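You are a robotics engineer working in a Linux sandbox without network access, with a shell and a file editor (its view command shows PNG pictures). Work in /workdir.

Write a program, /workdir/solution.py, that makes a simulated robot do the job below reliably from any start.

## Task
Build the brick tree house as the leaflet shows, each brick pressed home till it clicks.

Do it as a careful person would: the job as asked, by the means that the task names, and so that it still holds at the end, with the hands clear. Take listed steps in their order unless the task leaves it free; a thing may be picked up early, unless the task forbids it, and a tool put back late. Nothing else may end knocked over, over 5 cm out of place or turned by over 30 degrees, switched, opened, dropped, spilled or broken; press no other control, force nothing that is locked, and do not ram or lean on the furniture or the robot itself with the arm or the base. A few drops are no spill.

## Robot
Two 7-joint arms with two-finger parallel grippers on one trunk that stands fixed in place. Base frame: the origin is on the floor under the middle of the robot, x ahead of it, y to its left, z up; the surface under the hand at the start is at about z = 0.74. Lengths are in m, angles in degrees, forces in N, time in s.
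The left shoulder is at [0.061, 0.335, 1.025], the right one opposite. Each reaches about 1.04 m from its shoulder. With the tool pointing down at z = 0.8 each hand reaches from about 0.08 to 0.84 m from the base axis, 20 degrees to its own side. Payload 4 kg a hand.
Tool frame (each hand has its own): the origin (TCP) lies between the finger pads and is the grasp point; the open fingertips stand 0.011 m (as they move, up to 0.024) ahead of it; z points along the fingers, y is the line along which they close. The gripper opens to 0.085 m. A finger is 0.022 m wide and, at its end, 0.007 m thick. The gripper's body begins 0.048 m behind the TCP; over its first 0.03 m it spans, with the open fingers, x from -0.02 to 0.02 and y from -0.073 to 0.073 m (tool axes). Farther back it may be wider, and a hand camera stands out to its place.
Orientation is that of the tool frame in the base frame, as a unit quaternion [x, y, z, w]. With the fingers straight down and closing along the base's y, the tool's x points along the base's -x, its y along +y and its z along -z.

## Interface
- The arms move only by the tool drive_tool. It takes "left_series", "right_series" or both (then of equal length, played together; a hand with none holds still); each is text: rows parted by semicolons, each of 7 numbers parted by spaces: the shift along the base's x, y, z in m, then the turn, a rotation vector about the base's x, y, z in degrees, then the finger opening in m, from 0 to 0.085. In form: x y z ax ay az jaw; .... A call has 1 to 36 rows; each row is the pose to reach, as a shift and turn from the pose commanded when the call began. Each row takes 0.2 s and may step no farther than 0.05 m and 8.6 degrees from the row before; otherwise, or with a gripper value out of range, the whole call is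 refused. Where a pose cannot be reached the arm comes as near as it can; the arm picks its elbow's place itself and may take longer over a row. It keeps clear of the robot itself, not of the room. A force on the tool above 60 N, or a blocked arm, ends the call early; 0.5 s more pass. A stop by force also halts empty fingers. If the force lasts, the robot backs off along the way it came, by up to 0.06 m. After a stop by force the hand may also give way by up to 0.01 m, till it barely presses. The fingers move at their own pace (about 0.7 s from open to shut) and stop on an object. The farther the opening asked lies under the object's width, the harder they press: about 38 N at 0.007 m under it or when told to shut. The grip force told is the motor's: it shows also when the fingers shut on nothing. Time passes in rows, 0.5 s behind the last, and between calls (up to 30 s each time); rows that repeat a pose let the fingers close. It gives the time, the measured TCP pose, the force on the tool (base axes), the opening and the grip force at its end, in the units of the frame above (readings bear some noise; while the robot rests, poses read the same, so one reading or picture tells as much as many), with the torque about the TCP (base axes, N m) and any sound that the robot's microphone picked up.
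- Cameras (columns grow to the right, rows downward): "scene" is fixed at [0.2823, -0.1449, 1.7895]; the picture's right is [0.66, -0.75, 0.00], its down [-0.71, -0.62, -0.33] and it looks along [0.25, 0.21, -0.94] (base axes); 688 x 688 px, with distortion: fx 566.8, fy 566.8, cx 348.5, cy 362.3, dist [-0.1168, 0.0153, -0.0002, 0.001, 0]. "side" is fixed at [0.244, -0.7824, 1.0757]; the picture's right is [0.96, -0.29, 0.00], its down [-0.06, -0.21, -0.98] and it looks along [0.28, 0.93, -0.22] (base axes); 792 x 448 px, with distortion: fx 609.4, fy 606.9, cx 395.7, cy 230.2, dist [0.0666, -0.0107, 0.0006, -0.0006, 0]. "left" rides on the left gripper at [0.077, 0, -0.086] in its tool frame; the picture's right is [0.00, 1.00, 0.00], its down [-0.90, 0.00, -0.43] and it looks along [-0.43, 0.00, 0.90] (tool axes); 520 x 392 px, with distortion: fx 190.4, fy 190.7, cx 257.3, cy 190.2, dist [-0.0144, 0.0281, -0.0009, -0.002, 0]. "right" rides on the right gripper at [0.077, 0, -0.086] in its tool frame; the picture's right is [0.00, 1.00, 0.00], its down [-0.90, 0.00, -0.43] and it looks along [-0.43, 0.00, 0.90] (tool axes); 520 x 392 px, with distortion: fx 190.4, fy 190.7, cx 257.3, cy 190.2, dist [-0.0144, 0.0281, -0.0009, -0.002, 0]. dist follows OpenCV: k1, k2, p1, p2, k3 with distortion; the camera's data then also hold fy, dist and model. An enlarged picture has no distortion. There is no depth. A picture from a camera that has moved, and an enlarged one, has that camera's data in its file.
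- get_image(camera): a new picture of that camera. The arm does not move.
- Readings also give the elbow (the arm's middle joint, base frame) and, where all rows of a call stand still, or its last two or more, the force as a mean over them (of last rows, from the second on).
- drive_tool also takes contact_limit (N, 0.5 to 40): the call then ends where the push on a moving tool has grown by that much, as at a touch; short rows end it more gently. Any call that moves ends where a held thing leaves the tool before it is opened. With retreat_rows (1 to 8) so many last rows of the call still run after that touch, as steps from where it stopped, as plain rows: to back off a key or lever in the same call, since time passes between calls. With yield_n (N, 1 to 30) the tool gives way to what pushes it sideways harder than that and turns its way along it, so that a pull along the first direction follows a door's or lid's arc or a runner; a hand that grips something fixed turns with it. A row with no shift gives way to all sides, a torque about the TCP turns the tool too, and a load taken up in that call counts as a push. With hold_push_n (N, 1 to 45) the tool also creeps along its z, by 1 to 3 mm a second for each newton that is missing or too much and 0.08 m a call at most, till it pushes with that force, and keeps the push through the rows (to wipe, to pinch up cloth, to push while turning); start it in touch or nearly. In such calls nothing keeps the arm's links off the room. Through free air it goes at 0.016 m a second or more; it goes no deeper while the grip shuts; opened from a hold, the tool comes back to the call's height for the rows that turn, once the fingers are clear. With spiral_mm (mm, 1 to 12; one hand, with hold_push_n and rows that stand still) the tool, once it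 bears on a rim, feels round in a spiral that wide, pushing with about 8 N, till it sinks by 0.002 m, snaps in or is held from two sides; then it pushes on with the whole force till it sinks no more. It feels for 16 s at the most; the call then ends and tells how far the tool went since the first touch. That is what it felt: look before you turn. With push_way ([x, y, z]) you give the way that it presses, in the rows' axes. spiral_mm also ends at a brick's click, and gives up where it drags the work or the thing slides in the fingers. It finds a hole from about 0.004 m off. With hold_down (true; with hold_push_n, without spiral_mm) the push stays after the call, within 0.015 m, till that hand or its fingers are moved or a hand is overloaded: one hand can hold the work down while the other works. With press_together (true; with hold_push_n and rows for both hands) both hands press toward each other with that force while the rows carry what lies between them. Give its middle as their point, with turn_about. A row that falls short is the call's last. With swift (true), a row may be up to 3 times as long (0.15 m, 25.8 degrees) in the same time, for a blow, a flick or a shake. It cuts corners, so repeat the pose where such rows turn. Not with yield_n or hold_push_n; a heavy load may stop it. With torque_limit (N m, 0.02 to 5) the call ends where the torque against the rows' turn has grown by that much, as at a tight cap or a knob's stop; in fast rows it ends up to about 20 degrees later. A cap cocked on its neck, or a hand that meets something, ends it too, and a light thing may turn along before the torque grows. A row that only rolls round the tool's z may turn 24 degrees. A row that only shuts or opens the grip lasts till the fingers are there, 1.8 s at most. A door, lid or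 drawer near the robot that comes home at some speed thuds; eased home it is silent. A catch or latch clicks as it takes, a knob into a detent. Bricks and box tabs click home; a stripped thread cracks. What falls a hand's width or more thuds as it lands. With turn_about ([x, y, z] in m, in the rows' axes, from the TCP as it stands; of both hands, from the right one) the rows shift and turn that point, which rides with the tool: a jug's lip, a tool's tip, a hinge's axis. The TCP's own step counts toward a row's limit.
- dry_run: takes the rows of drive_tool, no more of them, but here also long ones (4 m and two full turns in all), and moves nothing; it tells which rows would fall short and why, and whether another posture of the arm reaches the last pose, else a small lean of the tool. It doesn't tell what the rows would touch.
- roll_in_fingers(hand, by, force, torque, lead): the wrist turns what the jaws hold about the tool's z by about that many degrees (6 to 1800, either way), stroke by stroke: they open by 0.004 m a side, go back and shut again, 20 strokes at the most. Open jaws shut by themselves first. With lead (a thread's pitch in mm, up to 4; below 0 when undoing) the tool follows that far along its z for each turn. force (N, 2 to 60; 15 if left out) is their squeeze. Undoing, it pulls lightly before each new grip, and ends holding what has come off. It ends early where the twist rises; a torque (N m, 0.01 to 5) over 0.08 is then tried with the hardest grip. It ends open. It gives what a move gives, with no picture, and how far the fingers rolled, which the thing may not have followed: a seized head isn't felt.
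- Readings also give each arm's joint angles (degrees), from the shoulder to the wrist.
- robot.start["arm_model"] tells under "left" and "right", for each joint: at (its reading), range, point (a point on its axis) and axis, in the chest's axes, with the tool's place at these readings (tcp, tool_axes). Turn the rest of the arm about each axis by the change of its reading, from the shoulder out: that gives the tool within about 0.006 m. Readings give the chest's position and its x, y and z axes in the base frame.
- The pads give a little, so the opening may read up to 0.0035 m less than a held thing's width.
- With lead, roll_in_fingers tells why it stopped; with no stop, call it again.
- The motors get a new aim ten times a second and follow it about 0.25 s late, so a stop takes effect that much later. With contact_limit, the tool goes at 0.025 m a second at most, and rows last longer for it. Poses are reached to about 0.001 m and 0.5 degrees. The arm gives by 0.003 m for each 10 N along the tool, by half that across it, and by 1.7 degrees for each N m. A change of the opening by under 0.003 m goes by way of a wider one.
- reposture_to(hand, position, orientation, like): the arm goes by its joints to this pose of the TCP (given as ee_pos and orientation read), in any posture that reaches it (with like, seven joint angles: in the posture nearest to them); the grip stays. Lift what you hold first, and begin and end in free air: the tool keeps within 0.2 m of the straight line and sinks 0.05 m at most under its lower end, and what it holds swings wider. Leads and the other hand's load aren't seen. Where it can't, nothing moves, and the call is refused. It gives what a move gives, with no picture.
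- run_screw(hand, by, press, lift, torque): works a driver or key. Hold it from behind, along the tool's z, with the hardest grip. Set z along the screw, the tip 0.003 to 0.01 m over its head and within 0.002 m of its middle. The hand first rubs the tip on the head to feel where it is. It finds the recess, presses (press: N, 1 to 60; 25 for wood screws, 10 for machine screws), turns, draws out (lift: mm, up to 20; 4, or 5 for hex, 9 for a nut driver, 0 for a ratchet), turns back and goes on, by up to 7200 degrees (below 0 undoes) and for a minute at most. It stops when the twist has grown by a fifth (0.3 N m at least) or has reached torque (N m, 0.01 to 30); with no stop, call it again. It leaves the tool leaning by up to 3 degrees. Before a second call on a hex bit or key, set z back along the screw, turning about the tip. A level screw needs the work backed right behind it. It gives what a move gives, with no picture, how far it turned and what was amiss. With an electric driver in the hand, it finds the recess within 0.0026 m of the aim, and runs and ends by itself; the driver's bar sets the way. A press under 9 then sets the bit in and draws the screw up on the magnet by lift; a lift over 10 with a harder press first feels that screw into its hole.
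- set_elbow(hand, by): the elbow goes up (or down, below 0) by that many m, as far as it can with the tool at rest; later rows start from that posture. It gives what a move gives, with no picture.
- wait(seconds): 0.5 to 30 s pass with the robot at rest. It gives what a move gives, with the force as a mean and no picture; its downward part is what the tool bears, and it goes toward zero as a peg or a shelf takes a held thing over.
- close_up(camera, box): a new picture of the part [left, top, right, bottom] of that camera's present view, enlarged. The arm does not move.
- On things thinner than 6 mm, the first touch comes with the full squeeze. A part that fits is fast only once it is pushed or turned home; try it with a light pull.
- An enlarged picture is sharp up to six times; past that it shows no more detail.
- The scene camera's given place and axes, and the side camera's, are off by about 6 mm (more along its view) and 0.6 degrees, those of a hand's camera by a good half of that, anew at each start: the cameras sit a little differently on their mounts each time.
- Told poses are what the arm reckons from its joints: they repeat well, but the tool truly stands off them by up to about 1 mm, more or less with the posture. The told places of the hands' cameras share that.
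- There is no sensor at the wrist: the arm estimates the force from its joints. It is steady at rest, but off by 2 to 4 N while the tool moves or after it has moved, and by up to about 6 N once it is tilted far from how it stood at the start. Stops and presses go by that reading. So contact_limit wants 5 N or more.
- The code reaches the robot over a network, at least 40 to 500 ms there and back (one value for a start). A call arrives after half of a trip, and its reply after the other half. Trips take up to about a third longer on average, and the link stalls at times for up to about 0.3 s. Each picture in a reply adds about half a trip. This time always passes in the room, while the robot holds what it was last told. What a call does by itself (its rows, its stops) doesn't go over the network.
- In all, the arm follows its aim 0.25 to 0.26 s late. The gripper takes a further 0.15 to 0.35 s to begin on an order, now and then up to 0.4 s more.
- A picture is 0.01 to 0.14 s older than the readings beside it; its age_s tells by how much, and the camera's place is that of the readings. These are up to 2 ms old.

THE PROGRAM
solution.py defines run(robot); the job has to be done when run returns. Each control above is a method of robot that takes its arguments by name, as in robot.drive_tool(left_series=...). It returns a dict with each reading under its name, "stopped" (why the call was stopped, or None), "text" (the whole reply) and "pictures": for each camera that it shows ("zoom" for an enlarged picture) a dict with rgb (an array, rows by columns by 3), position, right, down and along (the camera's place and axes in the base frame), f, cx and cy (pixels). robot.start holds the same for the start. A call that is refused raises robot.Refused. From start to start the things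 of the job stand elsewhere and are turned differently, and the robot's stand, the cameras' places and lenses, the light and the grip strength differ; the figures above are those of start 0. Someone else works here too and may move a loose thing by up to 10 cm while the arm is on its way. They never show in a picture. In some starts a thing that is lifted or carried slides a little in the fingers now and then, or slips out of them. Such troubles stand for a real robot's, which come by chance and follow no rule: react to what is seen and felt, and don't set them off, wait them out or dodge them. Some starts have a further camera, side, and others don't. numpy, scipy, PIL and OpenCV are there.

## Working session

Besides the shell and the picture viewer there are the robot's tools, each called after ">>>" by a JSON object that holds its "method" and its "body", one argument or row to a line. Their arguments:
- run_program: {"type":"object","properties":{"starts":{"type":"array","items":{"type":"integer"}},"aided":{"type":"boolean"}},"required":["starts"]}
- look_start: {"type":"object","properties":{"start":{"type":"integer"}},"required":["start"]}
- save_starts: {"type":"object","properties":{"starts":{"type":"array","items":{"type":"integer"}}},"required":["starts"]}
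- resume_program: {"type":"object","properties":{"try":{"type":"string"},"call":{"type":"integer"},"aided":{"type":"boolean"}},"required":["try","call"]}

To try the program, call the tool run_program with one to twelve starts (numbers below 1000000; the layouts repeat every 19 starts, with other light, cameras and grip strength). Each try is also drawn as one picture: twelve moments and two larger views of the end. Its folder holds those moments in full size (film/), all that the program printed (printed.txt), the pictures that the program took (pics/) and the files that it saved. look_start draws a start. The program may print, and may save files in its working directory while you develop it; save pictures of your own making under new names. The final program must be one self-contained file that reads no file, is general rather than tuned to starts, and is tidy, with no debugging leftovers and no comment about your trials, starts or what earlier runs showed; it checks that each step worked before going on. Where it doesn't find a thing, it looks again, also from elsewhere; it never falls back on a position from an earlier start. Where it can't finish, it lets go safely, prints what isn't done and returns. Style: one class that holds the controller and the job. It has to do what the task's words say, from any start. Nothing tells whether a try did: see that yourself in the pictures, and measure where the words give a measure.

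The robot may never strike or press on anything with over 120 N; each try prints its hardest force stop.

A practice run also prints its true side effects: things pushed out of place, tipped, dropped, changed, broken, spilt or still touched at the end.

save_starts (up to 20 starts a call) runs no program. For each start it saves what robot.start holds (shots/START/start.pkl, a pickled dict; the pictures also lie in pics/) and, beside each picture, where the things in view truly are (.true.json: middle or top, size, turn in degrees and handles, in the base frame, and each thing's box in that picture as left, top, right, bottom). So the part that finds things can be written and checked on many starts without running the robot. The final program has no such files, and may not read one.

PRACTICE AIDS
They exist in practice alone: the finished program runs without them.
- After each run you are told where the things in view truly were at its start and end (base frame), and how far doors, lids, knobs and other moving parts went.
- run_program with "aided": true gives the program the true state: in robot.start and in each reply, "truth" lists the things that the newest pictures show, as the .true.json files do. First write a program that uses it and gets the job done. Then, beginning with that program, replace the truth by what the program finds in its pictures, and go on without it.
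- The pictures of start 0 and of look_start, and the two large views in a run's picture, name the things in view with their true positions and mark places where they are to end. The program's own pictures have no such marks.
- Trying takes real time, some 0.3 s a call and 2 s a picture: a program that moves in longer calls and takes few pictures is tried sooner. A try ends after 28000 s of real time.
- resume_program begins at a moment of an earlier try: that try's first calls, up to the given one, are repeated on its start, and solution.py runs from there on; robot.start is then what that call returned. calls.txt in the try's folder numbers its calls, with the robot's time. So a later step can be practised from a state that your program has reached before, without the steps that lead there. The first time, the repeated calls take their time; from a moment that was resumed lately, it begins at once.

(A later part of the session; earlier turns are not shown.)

```bash
cd /workdir/w; cat p5_job.py
```

```text
# ---------------------------------------------------------------- the controller and the job

HOVER = 0.030
MAX_TROUBLES = 8
SWERVE = 0.22  # an arm that presses down gives way outward by this share of what it gives upward
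SEARCH_SPOTS = [(0.57, 0.01), (0.74, 0.01), (0.74, -0.24), (0.57, -0.24),
                (0.57, 0.26), (0.74, 0.26), (0.74, 0.51), (0.57, 0.51)]


class TreeHouseBuilder:
    """Drives the arms, keeps a map of the parts and builds the leaflet's model part by part.

    A step that goes wrong raises RuntimeError; the job then frees the hand and looks again.
    """

    def __init__(self, robot):
        self.robot, self.readings = robot, robot.start
        self.lens = {hand: robot.start["pictures"][hand] for hand in SIDES}
        self.mount = {hand: inverse(self.tool(hand)) @ camera_of(self.lens[hand]) for hand in SIDES}
        self.offset = {hand: np.zeros(3) for hand in SIDES}
        self.aim = {hand: self.tool(hand) for hand in SIDES}
        self.jaw = dict.fromkeys(SIDES, WIDE)
        self.hand = None
        self.held = None
        self.board = None
        self.plate = None
        self.loose = []
        self.leads = []
        self.lane = np.zeros((0, 3))
        self.built = 0
        self.clicks = 0
        self.overlooked = 0

    # ------------------------------------------------------------ moving

    def tool(self, hand):
        return pose(self.readings[f"{hand}_ee_pos"], Rotation.from_quat(self.readings[f"{hand}_orientation"]).as_matrix())

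    def drive(self, path, **options):
        """Send the working hand through some poses; gives the reason if it was stopped."""
        hand = self.hand
        for first in range(0, len(path), 22):
            rows, aim = path[first:first + 22], self.aim[hand]
            series = ";".join(" ".join(f"{value:.5f}" for value in (*(row - aim)[:3, 3], *turn_of(row @ inverse(aim)),
                                                                    self.jaw[hand])) for row in rows)
            self.readings = self.robot.drive_tool(**{f"{hand}_series": series}, **options)
            stopped = self.readings["stopped"]
            self.clicks += "click" in self.readings.get("heard", "")
            self.aim[hand] = self.tool(hand) if stopped else rows[-1]
            if self.held and abs(self.readings[f"{hand}_grip_width"] - self.held.width) > 0.004:
                raise RuntimeError(f"the {self.held.kind} is not between the fingers")
            if stopped:
                return stopped
        return None

    def path_to(self, *goals, step=0.045):
        hand = self.hand
        return path_through(hand, [self.aim[hand], *goals], step, np.array(self.readings[f"{hand}_elbow"]))

    def move(self, *goals, step=0.045, **options):
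        """Go through free air, and make up for it once where the tool ends up off the last goal."""
        for _ in range(3):
            stopped = self.drive(self.path_to(*goals, step=step) + [goals[-1]], **options)
            if stopped and "left the tool" in stopped:
                continue
            if stopped:
                raise RuntimeError(f"the {self.hand} hand met something")
            distance, angle = apart(self.tool(self.hand), goals[-1])
            if distance < 0.002 and angle < 1.2:
                return
            self.aim[self.hand], goals = self.tool(self.hand), goals[-1:]
        raise RuntimeError(f"the {self.hand} hand falls short")

    def set_jaw(self, opening):
        self.jaw[self.hand] = min(opening, WIDE)
        self.drive([self.aim[self.hand]])

    def rise(self, height):
        self.move(drawn_in(self.hand, shifted(self.aim[self.hand], height * UP)), step=0.02)

    def room(self, tool, obstacles):
        """The least gap between the working hand with its load and the things round it."""
        opening = self.held.width if self.held else self.jaw[self.hand]
        room, corners = gap(hand_boxes(opening), tool, obstacles), apply(tool, hand_corners(opening))
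        if self.held:
            solid, frame = shape(self.held.kind), tool @ inverse(self.held.tool)
            room, corners = min(room, gap(solid.box[None], frame, obstacles)), np.r_[corners, apply(frame, solid.body)]
        if self.board is None:
            return room
        return min(room, corners[:, 2].min() - BOARD - 0.01, 0.03 - intrusion(self.board, corners))

    def travel(self, goal):
        """Go up, across and down to a pose, as low as the things on the way allow."""
        ends, obstacles, routes = (self.aim[self.hand], goal), self.obstacles(), []
        funnels = [(end, self.room(end, obstacles)) for end in ends]

        def spare(tool):
            wanted = min(room + np.dot(apart(tool, end), (0.4, 0.0005)) for end, room in funnels)
            return self.room(tool, obstacles) - min(wanted, 0.022)

        for height in (0, *np.arange(BOARD + 0.08, BOARD + 0.27, 0.03)):
            goals = [drawn_in(self.hand, shifted(end, (height - end[2, 3]) * UP))
                     for end in ends if end[2, 3] < height] + [goal]
            routes.append((min(spare(tool) for tool in self.path_to(*goals, step=0.02)), goals))
            if routes[-1][0] > -0.002:
                break
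        self.move(*max(routes, key=lambda route: round(route[0], 3))[1])

    def park(self):
        """Take the working hand off to its own side."""
        if self.hand:
            self.travel(tool_pose((0.36, 0.50 * SIDES[self.hand], 1.02), -100 * SIDES[self.hand]))
        self.hand = None

    def use(self, hand):
        if hand != self.hand:
            self.park()
            self.hand = hand

    # ------------------------------------------------------------ looking

    def structure(self):
        if self.plate is None:
            return []
        return [placed(kind, self.plate.pose @ place) for kind, place in assembly(self.built)]

    def forget(self, part):
        self.loose = [other for other in self.loose if other is not part]

    def obstacles(self, but=None):
        return skin_of(self.structure() + [part for part in self.loose if part is not but])

    def picture(self, point, span):
        """An enlarged picture from the working hand that shows so many m round a point."""
        hand, lens = self.hand, self.lens[self.hand]
        local = apply(inverse(self.tool(hand) @ self.mount[hand]), point)
        size = np.array(lens["rgb"].shape[1::-1])
        half = size / 2 / np.clip(size[1] * local[2] / lens["f"] / span, 1.05, 6)
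        middle = np.clip(lens["f"] * local[:2] / local[2] + (lens["cx"], lens["cy"]), half, size - half)
        reply = self.robot.close_up(camera=hand, box=np.r_[middle - half, middle + half].round(1).tolist())
        return make_view(reply["pictures"]["zoom"], self.offset[hand], self.tool(hand),
                         round(self.readings[f"{hand}_grip_width"], 3))

    def look_at(self, point, span, yaw=None, hand=None):
        """Bring a camera over a point, the higher the more it is to show, and take a picture."""
        point = np.asarray(point, float)
        nearest = min(SIDES, key=lambda side: range_of(side, point) - 0.06 * (side == self.hand))
        self.use(self.hand if self.held else hand or nearest)
        if not self.held:
            self.jaw[self.hand] = WIDE
        yaw = posture(self.hand, self.aim[self.hand]).yaw if yaw is None else yaw
        obstacles = self.obstacles()
        for farther in (0, 0.04, 0.08):
            distance = span + farther
            for stance in stances(self.hand, point, yaw):
                tool = stance @ pose((0.06 - 0.3 * distance, 0, 0.086 - distance) if span < 0.2 else
                                     (-0.037, 0, 0.106 - distance))
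                if strain(self.hand, tool) < np.inf and self.room(tool, obstacles) > 0.02:
                    self.travel(tool)
                    return self.picture(point, span)
        raise RuntimeError("no camera gets near enough")

    def grounded(self, view, part):
        """Slide a part along the line of sight till it rests on the table or the board beneath it."""
        outline = apply(part.pose, shape(part.kind).outline)
        foot = centre_of(part) if lies_flat(part) else outline[outline[:, 2].argmin()]
        drop = outline[:, 2].min() - ground_under(self.board, foot)
        if abs(drop) < 0.011 and not (self.plate and part.kind != "base plate" and over(foot, self.plate, 0.004)):
            ray = centre_of(part) - view.camera[:3, 3]
            part.pose = shifted(part.pose, -drop * ray / ray[2])
        return part

    def in_play(self, point):
        """Whether a part can lie there: the leaflet's printed bricks stand behind the board."""
        x, y, _ = apply(inverse(self.board), point)
        return x < BOARD_HALF[0] + (0.02 if y > -0.05 else 0.10)

    def absorb(self, view):
        """Bring the map of loose parts up to date with a picture; gives the parts seen whole in it."""
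        structure = self.structure() + ([placed(self.held.kind, self.tool(self.hand) @ inverse(self.held.tool))]
                                        if self.held else [])
        blockers = solids_of(part for part in structure if part.kind != "base plate")
        found, patches = recognise(view, structure)
        for part in list(self.loose):
            others = blockers + solids_of(other for other in self.loose if other is not part)
            if share_seen(view, part.kind, part.pose, others) > 0.9:
                self.forget(part)
                found.append(levelled(view, sighting(view, part.kind, part.pose, others, 0.006), others))
        fresh = []
        for part in sorted(found, key=lambda part: -part.merit - (part.kind == "base plate")):
            rivals = fresh + [other for other in self.loose if other.kind != part.kind and other.merit > part.merit]
            if (part.merit > 0.5 and part.seen > 0.9 and self.in_play(centre_of(part))
                    and not any(same_place(part, other) for other in rivals)):
                fresh.append(self.grounded(view, part))
        self.loose = [part for part in self.loose if not any(same_place(part, other) for other in fresh)] + fresh
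        for part in fresh:
            if part.kind == "base plate":
                self.forget(part)
                self.plate = self.plate or part
        if self.plate:
            self.loose = [part for part in self.loose if not over(centre_of(part), self.plate, 0.004)
                          or lowest(part.kind, part.pose) > centre_of(self.plate)[2]]
        self.leads += [(area, place) for area, place in patches if area > 0.0003 and self.in_play(place)]
        return [part for part in self.loose if any(part is other for other in fresh)]

    def missing(self):
        """The kinds of the parts still to be built in that the map doesn't hold."""
        wanted = Counter(kind for kind, *_ in LEAFLET[self.built:]) - Counter(part.kind for part in self.loose)
        return ["base plate"] * (self.plate is None) + list(wanted.elements())

    def survey(self):
        """Look over the whole work area, to find the board and the parts."""
        views = [self.look_at((*spot, BOARD), 0.32, 0, "left" if spot[1] > 0.1 else "right") for spot in SEARCH_SPOTS]
        strength, self.board = find_board(views)
        if strength < 30:
            raise RuntimeError("the building board is not in sight")
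        for view in views:
            self.absorb(view)

    def take_stock(self):
        """Search while parts are missing: first where colour was seen, then all round from other sides."""
        spots = [(apply(self.board, (x, y, 0)), yaw) for x, y, yaw in
                 product((-0.22, -0.04, 0.14), (-0.48, -0.24, 0, 0.24, 0.48), (100, -100))]
        origin, visited = self.tool(self.hand or "left")[:3, 3], []
        while len(self.missing()) > self.overlooked or self.stuck():
            self.leads = [(area, place) for area, place in self.leads
                          if not any(over(place, part, 0.02) for part in self.structure() + self.loose if area < 1)
                          and not any(length(place - other) < 0.03 for other in visited)]
            if self.leads and len(visited) < 20:
                area, place = max(self.leads, key=lambda lead: lead[0])
                visited.append(place)
                self.absorb(self.look_at(place, 0.32 if area > 0.003 else 0.19, 70 * (-1) ** len(visited)))
            elif spots:
                spots.sort(key=lambda spot: (spot[1], -length(spot[0] - origin)))
                spot, yaw = spots.pop()
                self.absorb(self.look_at(spot, 0.32, yaw))
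            elif self.stuck():
                raise LookupError(f"not found: {', '.join(self.missing())}")
            else:
                self.overlooked = len(self.missing())
        self.leads = []

    def stuck(self):
        return self.plate is None or not any(part.kind == LEAFLET[self.built][0] for part in self.loose)

    def inspect(self, part, hand, yaw):
        """Look closely at a part; gives it as it lies now, or None where it has gone."""
        before = None
        for turn in (0, 110, -110):
            span = 0.11 + 2 * shape(part.kind).half[0] * 0.75 + 0.03 * (turn != 0)
            fresh = self.absorb(self.look_at(centre_of(part), min(span, 0.199), yaw + turn, hand))
            near = [other for other in fresh if other.kind == part.kind and length(centre_of(other) - centre_of(part)) < 0.03]
            if near:
                part = max(near, key=lambda other: other.merit)
                confirmed = before is not None and angle_between(before[:3, 2], part.pose[:3, 2]) < 12
                if confirmed or part.merit > 0.6 and part.pose[2, 2] > 0.85:
                    return part
                before = part.pose
            elif not any(other is part for other in self.loose):
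                self.leads.append((1.0, centre_of(part)))
                return None
        return part if before is not None else None

    def calibrate(self, hand):
        """Measure how far a hand's camera sits off its told place, from three looks at one flat part."""
        flat = [part for part in self.loose if part.pose[2, 2] > 0.999 and inside_board(self.board, centre_of(part)) > 0.01]
        for part in sorted(flat, key=lambda part: abs(range_of(hand, centre_of(part)) - 0.52))[:3]:
            way = centre_of(part) - shoulder(hand)
            rows, seen = [np.c_[0.02 * np.eye(3), np.zeros((3, 2))]], [np.zeros(3)]
            for turn in (-110, 0, 110):
                view = self.look_at(centre_of(part), 0.16, np.degrees(np.arctan2(way[1], way[0])) + turn, hand)
                found = sighting(view, part.kind, part.pose, (), 0.014, (0.3, 0.3, 8))
                if found.merit > 0.5:
                    rows.append(np.c_[view.camera[:3, :3], -np.eye(3)[:, :2]])
                    seen.append((BOARD + shape(part.kind).half[2]) * UP - centre_of(found) + centre_of(part) * (1, 1, 0))
            rows, seen = np.concatenate(rows), np.concatenate(seen)
< truncated lines 279-450 >
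...]).argmax() == np.arange(3)
        half = np.diff(solid.box, axis=0)[0] / 2
        local = solid.skin - solid.box.mean(0)
        top = (local @ (upward * np.sign(part.pose[2, :3])) > half @ upward - 1e-6)
        spots = skin_of([part])[top & (upward | (np.abs(local) < np.maximum(half - 0.009, 0.004))).all(1)]
        cost = np.linalg.norm(spots - centre_of(part), axis=1) + 10 * (0.02 - inside_board(self.board, spots)).clip(0)
        others = self.structure()[1:] if part is self.plate else self.structure()
        obstacles = skin_of(others + [other for other in self.loose if other is not part])
        for spot in spots[cost.argsort()[::12]]:
            for hand in sorted(SIDES, key=lambda side: max(range_of(side, np.array([spot, spot + shift])))):
                for stance in stances(hand, spot, 0):
                    tools = [shifted(stance @ pose((0, 0, -fingertip(0))), share * shift) for share in (0, 0.5, 1)]
                    if all(strain(hand, shifted(tool, lift * UP)) < 1 for tool in tools for lift in (0, 0.03)) and all(
                            gap(hand_boxes(0), tool, obstacles) > 0.004
                            and intrusion(self.board, apply(tool, hand_corners(0))) < 0.005 for tool in tools):
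                        return hand, tools[0]
        raise RuntimeError(f"no hand gets at the {part.kind}")

    # ------------------------------------------------------------ handling

    def take(self, plan):
        """Grip a part as planned and lift it."""
        self.use(plan.hand)
        tool = plan.part.pose @ plan.grip.tool
        self.jaw[self.hand] = plan.opening
        self.travel(drawn_in(self.hand, tool @ pose((0, 0, -0.035))))
        if abs(self.readings[f"{self.hand}_grip_width"] - plan.opening) > 0.003:
            self.set_jaw(plan.opening)
        self.move(tool, contact_limit=8)
        self.forget(plan.part)
        self.held = SimpleNamespace(kind=plan.part.kind, tool=plan.grip.tool, width=plan.grip.width)
        self.set_jaw(plan.grip.width - 0.009)
        self.rise(0.035)

    def release(self, opening):
        self.held = None
        self.set_jaw(opening)
        self.rise(0.035)

    def set_down(self, put):
        """Lower the held part onto the board and let go of it."""
        tool = put.pose @ self.held.tool
        self.travel(drawn_in(self.hand, shifted(tool, 0.03 * UP)))
        self.drive(self.path_to(tool, step=0.004), contact_limit=7)
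        self.loose.append(placed(self.held.kind, put.pose))
        self.release(put.opening)

    def drag(self, part, shift):
        """Press on a part with the shut fingers and slide it."""
        hand, tool = self.plan_dragging(part, shift)
        self.use(hand)
        self.jaw[hand] = 0
        self.travel(shifted(tool, 0.025 * UP))
        self.set_jaw(0)
        if self.drive(self.path_to(shifted(tool, -0.016 * UP), step=0.003), contact_limit=6):
            self.drive(self.path_to(shifted(self.aim[hand], shift), step=0.01), hold_push_n=8, push_way=[0, 0, -1])
            self.aim[hand] = self.tool(hand)
            part.pose = shifted(part.pose, (self.aim[hand] - tool)[:3, 3] * (1, 1, 0))
        self.rise(0.04)

    def fit_held(self, view):
        """Measure how the held part sits between the fingers; it may have slid or tipped there."""
        held, tool = self.held, self.tool(self.hand)
        axes = np.abs(held.tool[:3, :3])
        slack = (*axes @ (0.005, 0.002, 0.005), *axes @ (1, 8, 1))
        guesses = [(0, 0, 0.0), (0, 0, 0.003), (0.005, 0, 0.006), (-0.005, 0, 0.006), (0, 12, 0.007), (0, -12, 0.007)]
        best = max((fit(view, [(held.kind, np.eye(4))], tool @ pose((0, 0, slid), (0, pitch, 0)) @ inverse(held.tool),
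                        slack, COARSE + FINE[-2:], (), search) for slid, pitch, search in guesses),
                   key=lambda found: found.score)
        if best.score < 0.45:
            raise RuntimeError(f"the held {held.kind} can't be made out")
        held.tool = inverse(best.pose) @ tool
        return placed(held.kind, best.pose)

    def gauge(self):
        """Measure the held part and the model in one picture; None where the model can't be made out.

        Gives the move that takes the part into its place, and how far it is beside and above its studs.
        """
        solid = shape(self.held.kind)
        view = self.picture(apply(self.tool(self.hand), (0.01, 0, 0.035)), 0.10 + solid.half[0])
        held = self.fit_held(view)
        plate = self.fit_plate(view, self.plate.pose, solids_of([held]))
        if min(plate.rim, plate.score) < 0.45:
            return None
        self.plate.pose = plate.pose
        places = [plate.pose @ slot(self.built) @ pose(turn=(0, 0, turn)) for turn in range(0, 360, solid.period)]
        way = min(places, key=lambda place: apart(place, held.pose)[1]) @ inverse(held.pose)
        studs = apply(plate.pose, studs_under(self.built))
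        gaps = (apply(inverse(way), studs) - studs) @ plate.pose[:3, :3]
        return SimpleNamespace(way=way, beside=np.linalg.norm(gaps[:, :2], axis=1).max(), above=gaps[:, 2])

    def align(self):
        """Hover over the held part's place till it is measured from there; gives the aim that seats it."""
        for _ in range(6):
            seat = self.seat_for(self.hand, self.built, self.held, self.plate.pose)
            if not seat or gap(hand_boxes(self.held.width), seat.tool, skin_of(self.structure())) < 0.0003:
                raise RuntimeError(f"the {self.held.kind} has to be gripped anew")
            self.travel(shifted(seat.tool, HOVER * UP))
            found = self.gauge()
            if not found:
                self.find_plate()
            elif found.beside < 0.005 and length(turn_of(found.way)) < 3:
                return found.way @ self.aim[self.hand]
        raise RuntimeError(f"the {self.held.kind} can't be lined up")

    def bearing_down(self, seat, depth):
        """The aim that bears straight down on the studs, by so much past their tops."""
        outward = unit((seat[:3, 3] - shoulder(self.hand)) * (1, 1, 0))
        return shifted(seat, (STUD_HEIGHT - depth) * UP - SWERVE * max(depth, 0) * outward)

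    def engage(self, seat):
        """Rest the held part lightly on its studs and shift it till it is in line; gives its aim then, or None.

        It comes down a little to the side on which no part of its layer stands yet.
        """
        aside = 0.002 * self.plate.pose[:3, 0]
        if self.drive(self.path_to(shifted(seat, aside + 0.025 * UP), shifted(seat, aside + 0.008 * UP), step=0.005),
                      contact_limit=8):
            return None
        for tries_left in (3, 2, 1, 0):
            self.drive([self.bearing_down(seat, depth) for depth in (-0.002, -0.002, -0.001, 0, 0.001, 0.002, 0.003)])
            found = self.gauge()
            if not found:
                break
            if found.beside < (0.0006 if tries_left else 0.002) and found.above.max() < STUD_HEIGHT + 0.0008:
                return seat
            self.drive([self.bearing_down(seat, -0.002)])
            seat = shifted(found.way @ seat, min(found.above.mean(), STUD_HEIGHT) * UP)
        return None

    def press(self, seat):
        """Bear down ever harder, with the tool kept level, till a click, a slip or ample force; then ease off."""
        hand, clicks, level, aim = self.hand, self.clicks, self.tool(self.hand), seat
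        for depth in np.arange(0.007, 0.05, 0.004):
            aim = pose(seat[:3, 3], (level @ inverse(self.tool(hand)) @ aim)[:3, :3])
            stopped = self.drive(self.path_to(self.bearing_down(aim, depth), step=0.002))
            sunk = (seat - self.tool(hand))[2, 3]
            if stopped or self.clicks > clicks or sunk > 0.004 or self.readings[f"{hand}_force"][2] > 40:
                break
        self.drive(self.path_to(shifted(seat, -(sunk + 0.002) * UP), step=0.008))
        return sunk

    def tamp(self):
        """Press the part of the present step home from above, with the shut fingers."""
        solid = shape(LEAFLET[self.built][0])
        top = apply(self.plate.pose @ slot(self.built), (*solid.studs.mean(0) / 2, solid.height + STUD_HEIGHT))
        tools = (stance @ pose((0, 0, -fingertip(0)))
                 for stance in stances(self.hand, top, posture(self.hand, self.aim[self.hand]).yaw))
        seat = next(tool for tool in tools if strain(self.hand, shifted(tool, 0.02 * UP)) < np.inf)
        self.set_jaw(0)
        self.travel(shifted(seat, 0.02 * UP))
        self.drive(self.path_to(self.bearing_down(seat, 0.002), step=0.003))
        self.press(seat)
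        self.rise(0.035)

    def proud(self):
        """Look how far the part of the present step stands above its place; None where it isn't seen there."""
        kind, place = LEAFLET[self.built][0], slot(self.built)
        for turn in (0, 120, -120):
            part = placed(kind, self.plate.pose @ place)
            self.loose.append(part)
            try:
                view = self.look_at(centre_of(part), 0.13 + shape(kind).half[0],
                                    posture(self.hand, self.aim[self.hand]).yaw + turn, self.hand)
                plate = self.fit_plate(view, self.plate.pose)
            finally:
                self.forget(part)
            home = plate.pose @ place
            found = max((fit(view, [(kind, np.eye(4))], shifted(home, height * UP), (0.004, 0.004, 0.004, 3, 3, 3),
                             COARSE[2:] + FINE[-2:], solids_of(self.structure())) for height in (0, 0.0035)),
                        key=lambda found: found.score)
            *beside, height = (inverse(home) @ found.pose)[:3, 3]
            if min(found.score, plate.score, plate.rim) > 0.45 and length(beside) < 0.002:
                self.plate.pose = plate.pose
                return height
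        return None

    def seat(self):
        """Put the held part into the model. Once pressed it is never lifted, for the model would come along."""
        kind, clicks = self.held.kind, self.clicks
        for _ in range(3):
            seat = self.engage(self.align())
            if seat is not None or self.clicks > clicks:
                break
            self.rise(HOVER)
        else:
            raise RuntimeError(f"the {kind} doesn't find its studs")
        if self.clicks == clicks and self.press(seat) < -0.002:
            self.drive([self.aim[self.hand]] * 2, hold_push_n=28, spiral_mm=2, push_way=[0, 0, -1])
            self.aim[self.hand] = self.tool(self.hand)
        self.release(self.held.width + 0.014)
        for tamps_left in (2, 1, 0):
            height, clicked = self.proud(), self.clicks > clicks
            flush = clicked if height is None else height < 0.0018
            if flush and (clicked or not tamps_left):
                self.built += 1
                return
            if height is None or not tamps_left:
                raise RuntimeError(f"the {kind} doesn't stand in its place")
            self.tamp()

    def free_hand(self):
        """Set down what the working hand holds, or note where it was lost, and lift the hand clear."""
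        if self.held and self.readings[f"{self.hand}_grip_width"] > self.jaw[self.hand] + 0.003:
            self.held.width = self.readings[f"{self.hand}_grip_width"]
            self.rise(0.035)
            obstacles = self.obstacles()
            sites = self.free_sites(self.held.kind, self.aim[self.hand][:3, 3], self.hand, obstacles)
            for resting, _ in restings(self.held.kind):
                put = self.plan_putting(self.held.kind, self.hand, self.held, resting, sites, obstacles, False)
                if put:
                    return self.set_down(put)
        if self.held:
            self.leads.append((1.0, np.r_[self.aim[self.hand][:2, 3], BOARD]))
        return self.release(self.held.width + 0.016 if self.held else self.jaw[self.hand])

    # ------------------------------------------------------------ the job

    def advance(self):
        """Do the next thing: clear the base plate's way, slide it, bring a part to hand or build it in."""
        self.take_stock()
        shift, kind = self.plate_shift(), LEAFLET[self.built][0]
        strays = [part for part in self.loose if over(centre_of(part), self.plate, 0.004)]
        self.lane = np.zeros((0, 3))
        if shift is not None:
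            strays += self.in_lane(shift)
            self.lane = np.concatenate([skin_of([self.plate]) + step for step in np.linspace(0, shift, 5)])
            if not strays:
                self.drag(self.plate, shift)
                return self.find_plate()
        parts = strays or [part for part in self.loose if part.kind == kind]
        planner = self.plan_using if shift is None and all(part.kind == kind for part in parts) else self.plan_clearing
        plans = [self.plan_seating(part) for part in parts if planner == self.plan_using]
        plans = list(filter(None, plans)) or list(islice(filter(None, map(planner, parts)), 1))
        plan = min(plans, key=lambda plan: plan.cost, default=None)
        part = plan.part if plan else parts[0]
        hand = plan.hand if plan else min(SIDES, key=lambda side: range_of(side, centre_of(part)))
        part = self.inspect(part, hand, posture(hand, part.pose @ plan.grip.tool).yaw if plan else 0)
        plan = part and planner(part)
        if plan:
            self.take(plan)
            return self.set_down(plan.put) if plan.put else self.seat()
        if part:
            site = self.free_sites(part.kind, centre_of(part), hand, self.obstacles(part))[0]
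            self.drag(part, (site - centre_of(part)) * (1, 1, 0))
        return None

    def build(self):
        for hand in SIDES:
            self.use(hand)
        self.survey()
        for hand in SIDES:
            self.calibrate(hand)
        self.take_stock()
        self.find_plate()
        while self.built < len(LEAFLET):
            step, troubles = self.built, 0
            for _ in range(30):
                try:
                    self.advance()
                except RuntimeError as trouble:
                    print(f"Trying again: {trouble}.")
                    troubles += 1
                    self.free_hand()
                if self.built > step or troubles > MAX_TROUBLES:
                    break
            if self.built == step:
                raise LookupError(f"the {LEAFLET[step][0]} won't go in")

    def run(self):
        try:
            self.build()
            print("The tree house is built: every part clicked home and was seen in its place.")
        except (RuntimeError, LookupError, self.robot.Refused) as trouble:
            print(f"Stopped: {trouble}. Not built in: {', '.join(kind for kind, *_ in LEAFLET[self.built:])}.")
            with suppress(RuntimeError, self.robot.Refused):
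                self.free_hand()
        with suppress(RuntimeError, self.robot.Refused):
            self.park()


def run(robot):
    TreeHouseBuilder(robot).run()
```

```bash
cd /workdir/w; sed -n 276,455p p5_job.py
```

```text
                    rows.append(np.c_[view.camera[:3, :3], -np.eye(3)[:, :2]])
                    seen.append((BOARD + shape(part.kind).half[2]) * UP - centre_of(found) + centre_of(part) * (1, 1, 0))
            rows, seen = np.concatenate(rows), np.concatenate(seen)
            solution = np.linalg.lstsq(rows, seen, rcond=None)[0]
            if len(seen) == 12 and np.abs(rows @ solution - seen).max() < 0.002:
                self.offset[hand] = solution[:3]
                return

    def fit_plate(self, view, frame, blockers=()):
        """Fit the base plate with all that is built on it; one that lay flat is taken to stay so."""
        tilt = 0.3 if frame[2, 2] > 0.9995 else 3
        return max((fit(view, assembly(self.built), frame, (0.004, 0.004, 0.003, tilt, tilt, 3), COARSE + FINE[-2:],
                        [*blockers, *solids_of(self.loose)], search) for search in (0.0, 0.005)),
                   key=lambda found: found.score)

    def find_plate(self):
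        """Look for the base plate round its last place, and measure it afresh."""
        point = centre_of(self.plate)
        for turn, span in ((0, 0.30), (90, 0.42), (-90, 0.30), (180, 0.42)):
            view = self.look_at(point, span, posture(self.hand or "left", self.aim[self.hand or "left"]).yaw + turn)
            found, patches = recognise(view, self.loose, ("green",))
            plates = [part for part in found if part.kind == "base plate"]
            fits = [(self.fit_plate(view, part.pose @ pose(turn=(0, 0, half))), part) for part in plates for half in (0, 180)]
            if fits:
                best, part = max(fits, key=lambda pair: pair[0].rim - apart(pair[0].pose, self.plate.pose)[1] / 9000)
                point = centre_of(part)
                if best.rim > 0.5 and best.score > 0.5 and part.seen > 0.9:
                    self.plate = self.grounded(view, placed("base plate", best.pose))
                    self.loose = [part for part in self.loose
                                  if not any(same_place(part, other) for other in self.structure()[1:])]
                    return
            elif patches:
                point = max(patches, key=lambda patch: patch[0])[1]
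        raise RuntimeError("the base plate is not in sight")

    # ------------------------------------------------------------ planning

    def fit_hand(self, hand, tool, width, obstacles):
        """The opening with which a hand fits round a part, and a cost; None where it doesn't fit."""
        cost = strain(hand, tool)
        if cost == np.inf:
            return None
        for play in (0.008, 0.004):
            opening = min(width + 2 * play, WIDE)
            corners = apply(tool, np.r_[hand_corners(width), hand_corners(opening)])
            room = min(gap(hand_boxes(jaw), tool, obstacles) for jaw in (width, opening))
            if room > 0.002 and (corners[:, 2] - ground_under(self.board, corners)).min() > 0.0004:
                cost += 100 * intrusion(self.board, corners) + 0.003 / room + (play < 0.008)
                return SimpleNamespace(opening=opening, cost=cost)
        return None

    def seat_for(self, hand, step, grip, plate):
        """The easiest tool pose that puts a gripped part into its place in the model, with a cost."""
        found = []
        for turn in range(0, 360, shape(LEAFLET[step][0]).period):
            tool = plate @ slot(step) @ pose(turn=(0, 0, turn)) @ grip.tool
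            if abs(tool[:3, 1] @ plate[:3, 1]) > 0.9:
                cost = max(strain(hand, tool), strain(hand, shifted(tool, HOVER * UP)))
                found.append(SimpleNamespace(tool=tool, cost=cost))
        return min((seat for seat in found if seat.cost < np.inf), key=lambda seat: seat.cost, default=None)

    def builders(self, plate, spare=0.0):
        """The hands that reach all of the model with the tool upright, were the base plate at this pose."""
        trunks = apply(plate, [slot(0)[:3, 3], slot(1)[:3, 3]])
        return [hand for hand in SIDES if np.all(np.abs(range_of(hand, trunks) - 0.525) < 0.15 - spare)]

    def borne(self, plate, spare=0.0):
        """Whether the base plate would lie firm under the pressing."""
        strip = apply(plate, box_corners((-0.068 - spare, -0.028 - spare, 0), (0.068 + spare, 0.028 + spare, 0)))
        return bool(np.abs(strip[:, 2] - ground_under(self.board, strip)).max() < 0.004)

    def in_lane(self, shift):
        """The loose parts that the base plate would run into when shifted so."""
        way = np.linspace(0.015 * unit(shift), shift, 12) @ self.plate.pose[:3, :3]
        half = shape("base plate").half + (0.008, 0.008, 1)
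        return [part for part in self.loose
                if (np.abs(apply(inverse(self.plate.pose), skin_of([part])[::5]) - way[:, None]) < half).all(2).any()]

    def plate_shift(self):
        """The shift that takes the base plate to a place fit to build on; None where it lies well."""
        frame = self.plate.pose
        if self.borne(frame) and self.builders(frame):
            return None
        yaw, options = np.degrees(np.arctan2(frame[1, 0], frame[0, 0])), []
        for x, y in product(np.arange(-0.15, 0.1, 0.015), np.arange(-0.36, 0.37, 0.02)):
            site = pose(apply(self.board, (x, y, 0)), (0, 0, yaw))
            hands, shift = self.builders(site, 0.025), (site - frame)[:3, 3] * (1, 1, 0)
            if hands and self.borne(site, 0.022):
                options.append((length(shift) + 0.15 * (2 - len(hands)), shift))
        return cheapest(options, lambda shift: SimpleNamespace(shift=shift, cost=0.12 * len(self.in_lane(shift)))).shift

    def grip_cost(self, hand, part, grip):
        lean = angle_between(part.pose[:3, :3] @ grip.tool[:3, 2], -UP)
        return grip.cost + (lean / 30) ** 2 + 0.2 * (hand != self.hand) if lean < 61 else np.inf

    def plan_seating(self, part, obstacles=None):
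        """The best way to take a part and put it straight into the model, or None."""
        built, obstacles = skin_of(self.structure()), self.obstacles(part) if obstacles is None else obstacles

        def complete(hand, grip):
            take = self.fit_hand(hand, part.pose @ grip.tool, grip.width, obstacles)
            seat = take and self.seat_for(hand, self.built, grip, self.plate.pose)
            if seat and gap(hand_boxes(grip.width), seat.tool, built) > 0.0015:
                return SimpleNamespace(part=part, hand=hand, grip=grip, opening=take.opening, put=None,
                                       cost=take.cost + seat.cost)
            return None

        options = [(self.grip_cost(hand, part, grip) + 30 * (1 + grip.tool[2, 2]), hand, grip)
                   for hand in SIDES for grip in grips(part.kind) if grip.seats]
        return cheapest([option for option in options if option[0] < np.inf], complete)

    def free_sites(self, kind, start, hand, obstacles):
        """Clear places on the board that this hand and one that builds both reach, the best first."""
        sites = apply(self.board, [(x, y, 0) for x in np.arange(-0.14, 0.15, 0.02) for y in np.arange(-0.40, 0.41, 0.02)])
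        room = KDTree(np.r_[obstacles, self.lane][:, :2]).query(sites[:, :2])[0]
        room = np.minimum(room, inside_board(self.board, sites) + 0.02) - length(shape(kind).half)
        builders = self.builders(self.plate.pose) or list(SIDES)
        reach = np.maximum(range_of(hand, sites), np.min([range_of(side, sites) for side in builders], 0))
        cost = 60 * (0.035 - room).clip(0) + 30 * (reach - 0.65).clip(0) + np.linalg.norm(sites - start, axis=1)
        return [sites[index] for index in cost.argsort()[:24:3] if room[index] > 0.004]

    def plan_putting(self, kind, hand, grip, resting, sites, obstacles, ready):
        """A pose at one of some sites to set a gripped part down in, resting in a given way; or None.

        With ready it must be possible to take the part from there straight into the model.
        """
        solid = shape(kind)
        resting = shifted(resting, -apply(resting, solid.centre) * (1, 1, 0) - lowest(kind, resting) * UP)
        tool = resting @ grip.tool
        if apply(tool, hand_corners(grip.width))[:, 2].min() < 0.0004:
            return None
        for rank, site in enumerate(sites):
            plans = []
            for yaw in range(0, 360, 20):
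                frame = pose(site, (0, 0, yaw)) @ resting
                put = self.fit_hand(hand, frame @ grip.tool, grip.width, obstacles)
                if put:
                    studs_away = frame[:3, 2] @ unit((site - shoulder(hand)) * (1, 1, 0))
                    turn = apart(frame @ grip.tool, self.aim[hand])[1]
                    plans.append(SimpleNamespace(pose=frame, opening=put.opening,
                                                 cost=put.cost + 1 + studs_away + turn / 500 + 0.1 * rank))
            for plan in sorted(plans, key=lambda plan: plan.cost)[:4]:
                if not ready or self.plan_seating(placed(kind, plan.pose), obstacles):
                    return plan
        return None

    def plan_moving(self, part, ready):
        """The best way to take a part and set it down elsewhere, turned toward upright; or None."""
        obstacles = self.obstacles(part)
        sites = {hand: self.free_sites(part.kind, centre_of(part), hand, obstacles) for hand in SIDES}

        def complete(hand, grip, resting, upright):
            take = self.fit_hand(hand, part.pose @ grip.tool, grip.width, obstacles)
            put = take and self.plan_putting(part.kind, hand, grip, resting, sites[hand], obstacles, ready and upright)
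            return put and SimpleNamespace(part=part, hand=hand, grip=grip, opening=take.opening, put=put,
                                           cost=take.cost + put.cost)

        options = []
        for grip, (resting, regrasps) in product(grips(part.kind), restings(part.kind)):
            across, ahead = resting[2, :3] @ grip.tool[:3, 1:3]
            if abs(across) < 0.1 and ahead < -0.49:
                lean = np.degrees(np.arccos(-ahead.clip(-1, 1)))
                options += [(self.grip_cost(hand, part, grip) + (lean / 30) ** 2 + 20 * regrasps,
                             hand, grip, resting, regrasps == 0) for hand in SIDES]
        return cheapest([option for option in options if option[0] < np.inf], complete)

    def plan_using(self, part):
        return self.plan_seating(part) or self.plan_moving(part, True)

    def plan_clearing(self, part):
        return self.plan_moving(part, False)

    def plan_dragging(self, part, shift):
        """A hand and its pose with the shut fingertips on a part, from which it can slide the part so."""
        solid, upward = shape(part.kind), np.abs(part.pose[2, :3]).argmax() == np.arange(3)
        half = np.diff(solid.box, axis=0)[0] / 2
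        local = solid.skin - solid.box.mean(0)
        top = (local @ (upward * np.sign(part.pose[2, :3])) > half @ upward - 1e-6)
        spots = skin_of([part])[top & (upward | (np.abs(local) < np.maximum(half - 0.009, 0.004))).all(1)]
        cost = np.linalg.norm(spots - centre_of(part), axis=1) + 10 * (0.02 - inside_board(self.board, spots)).clip(0)
```

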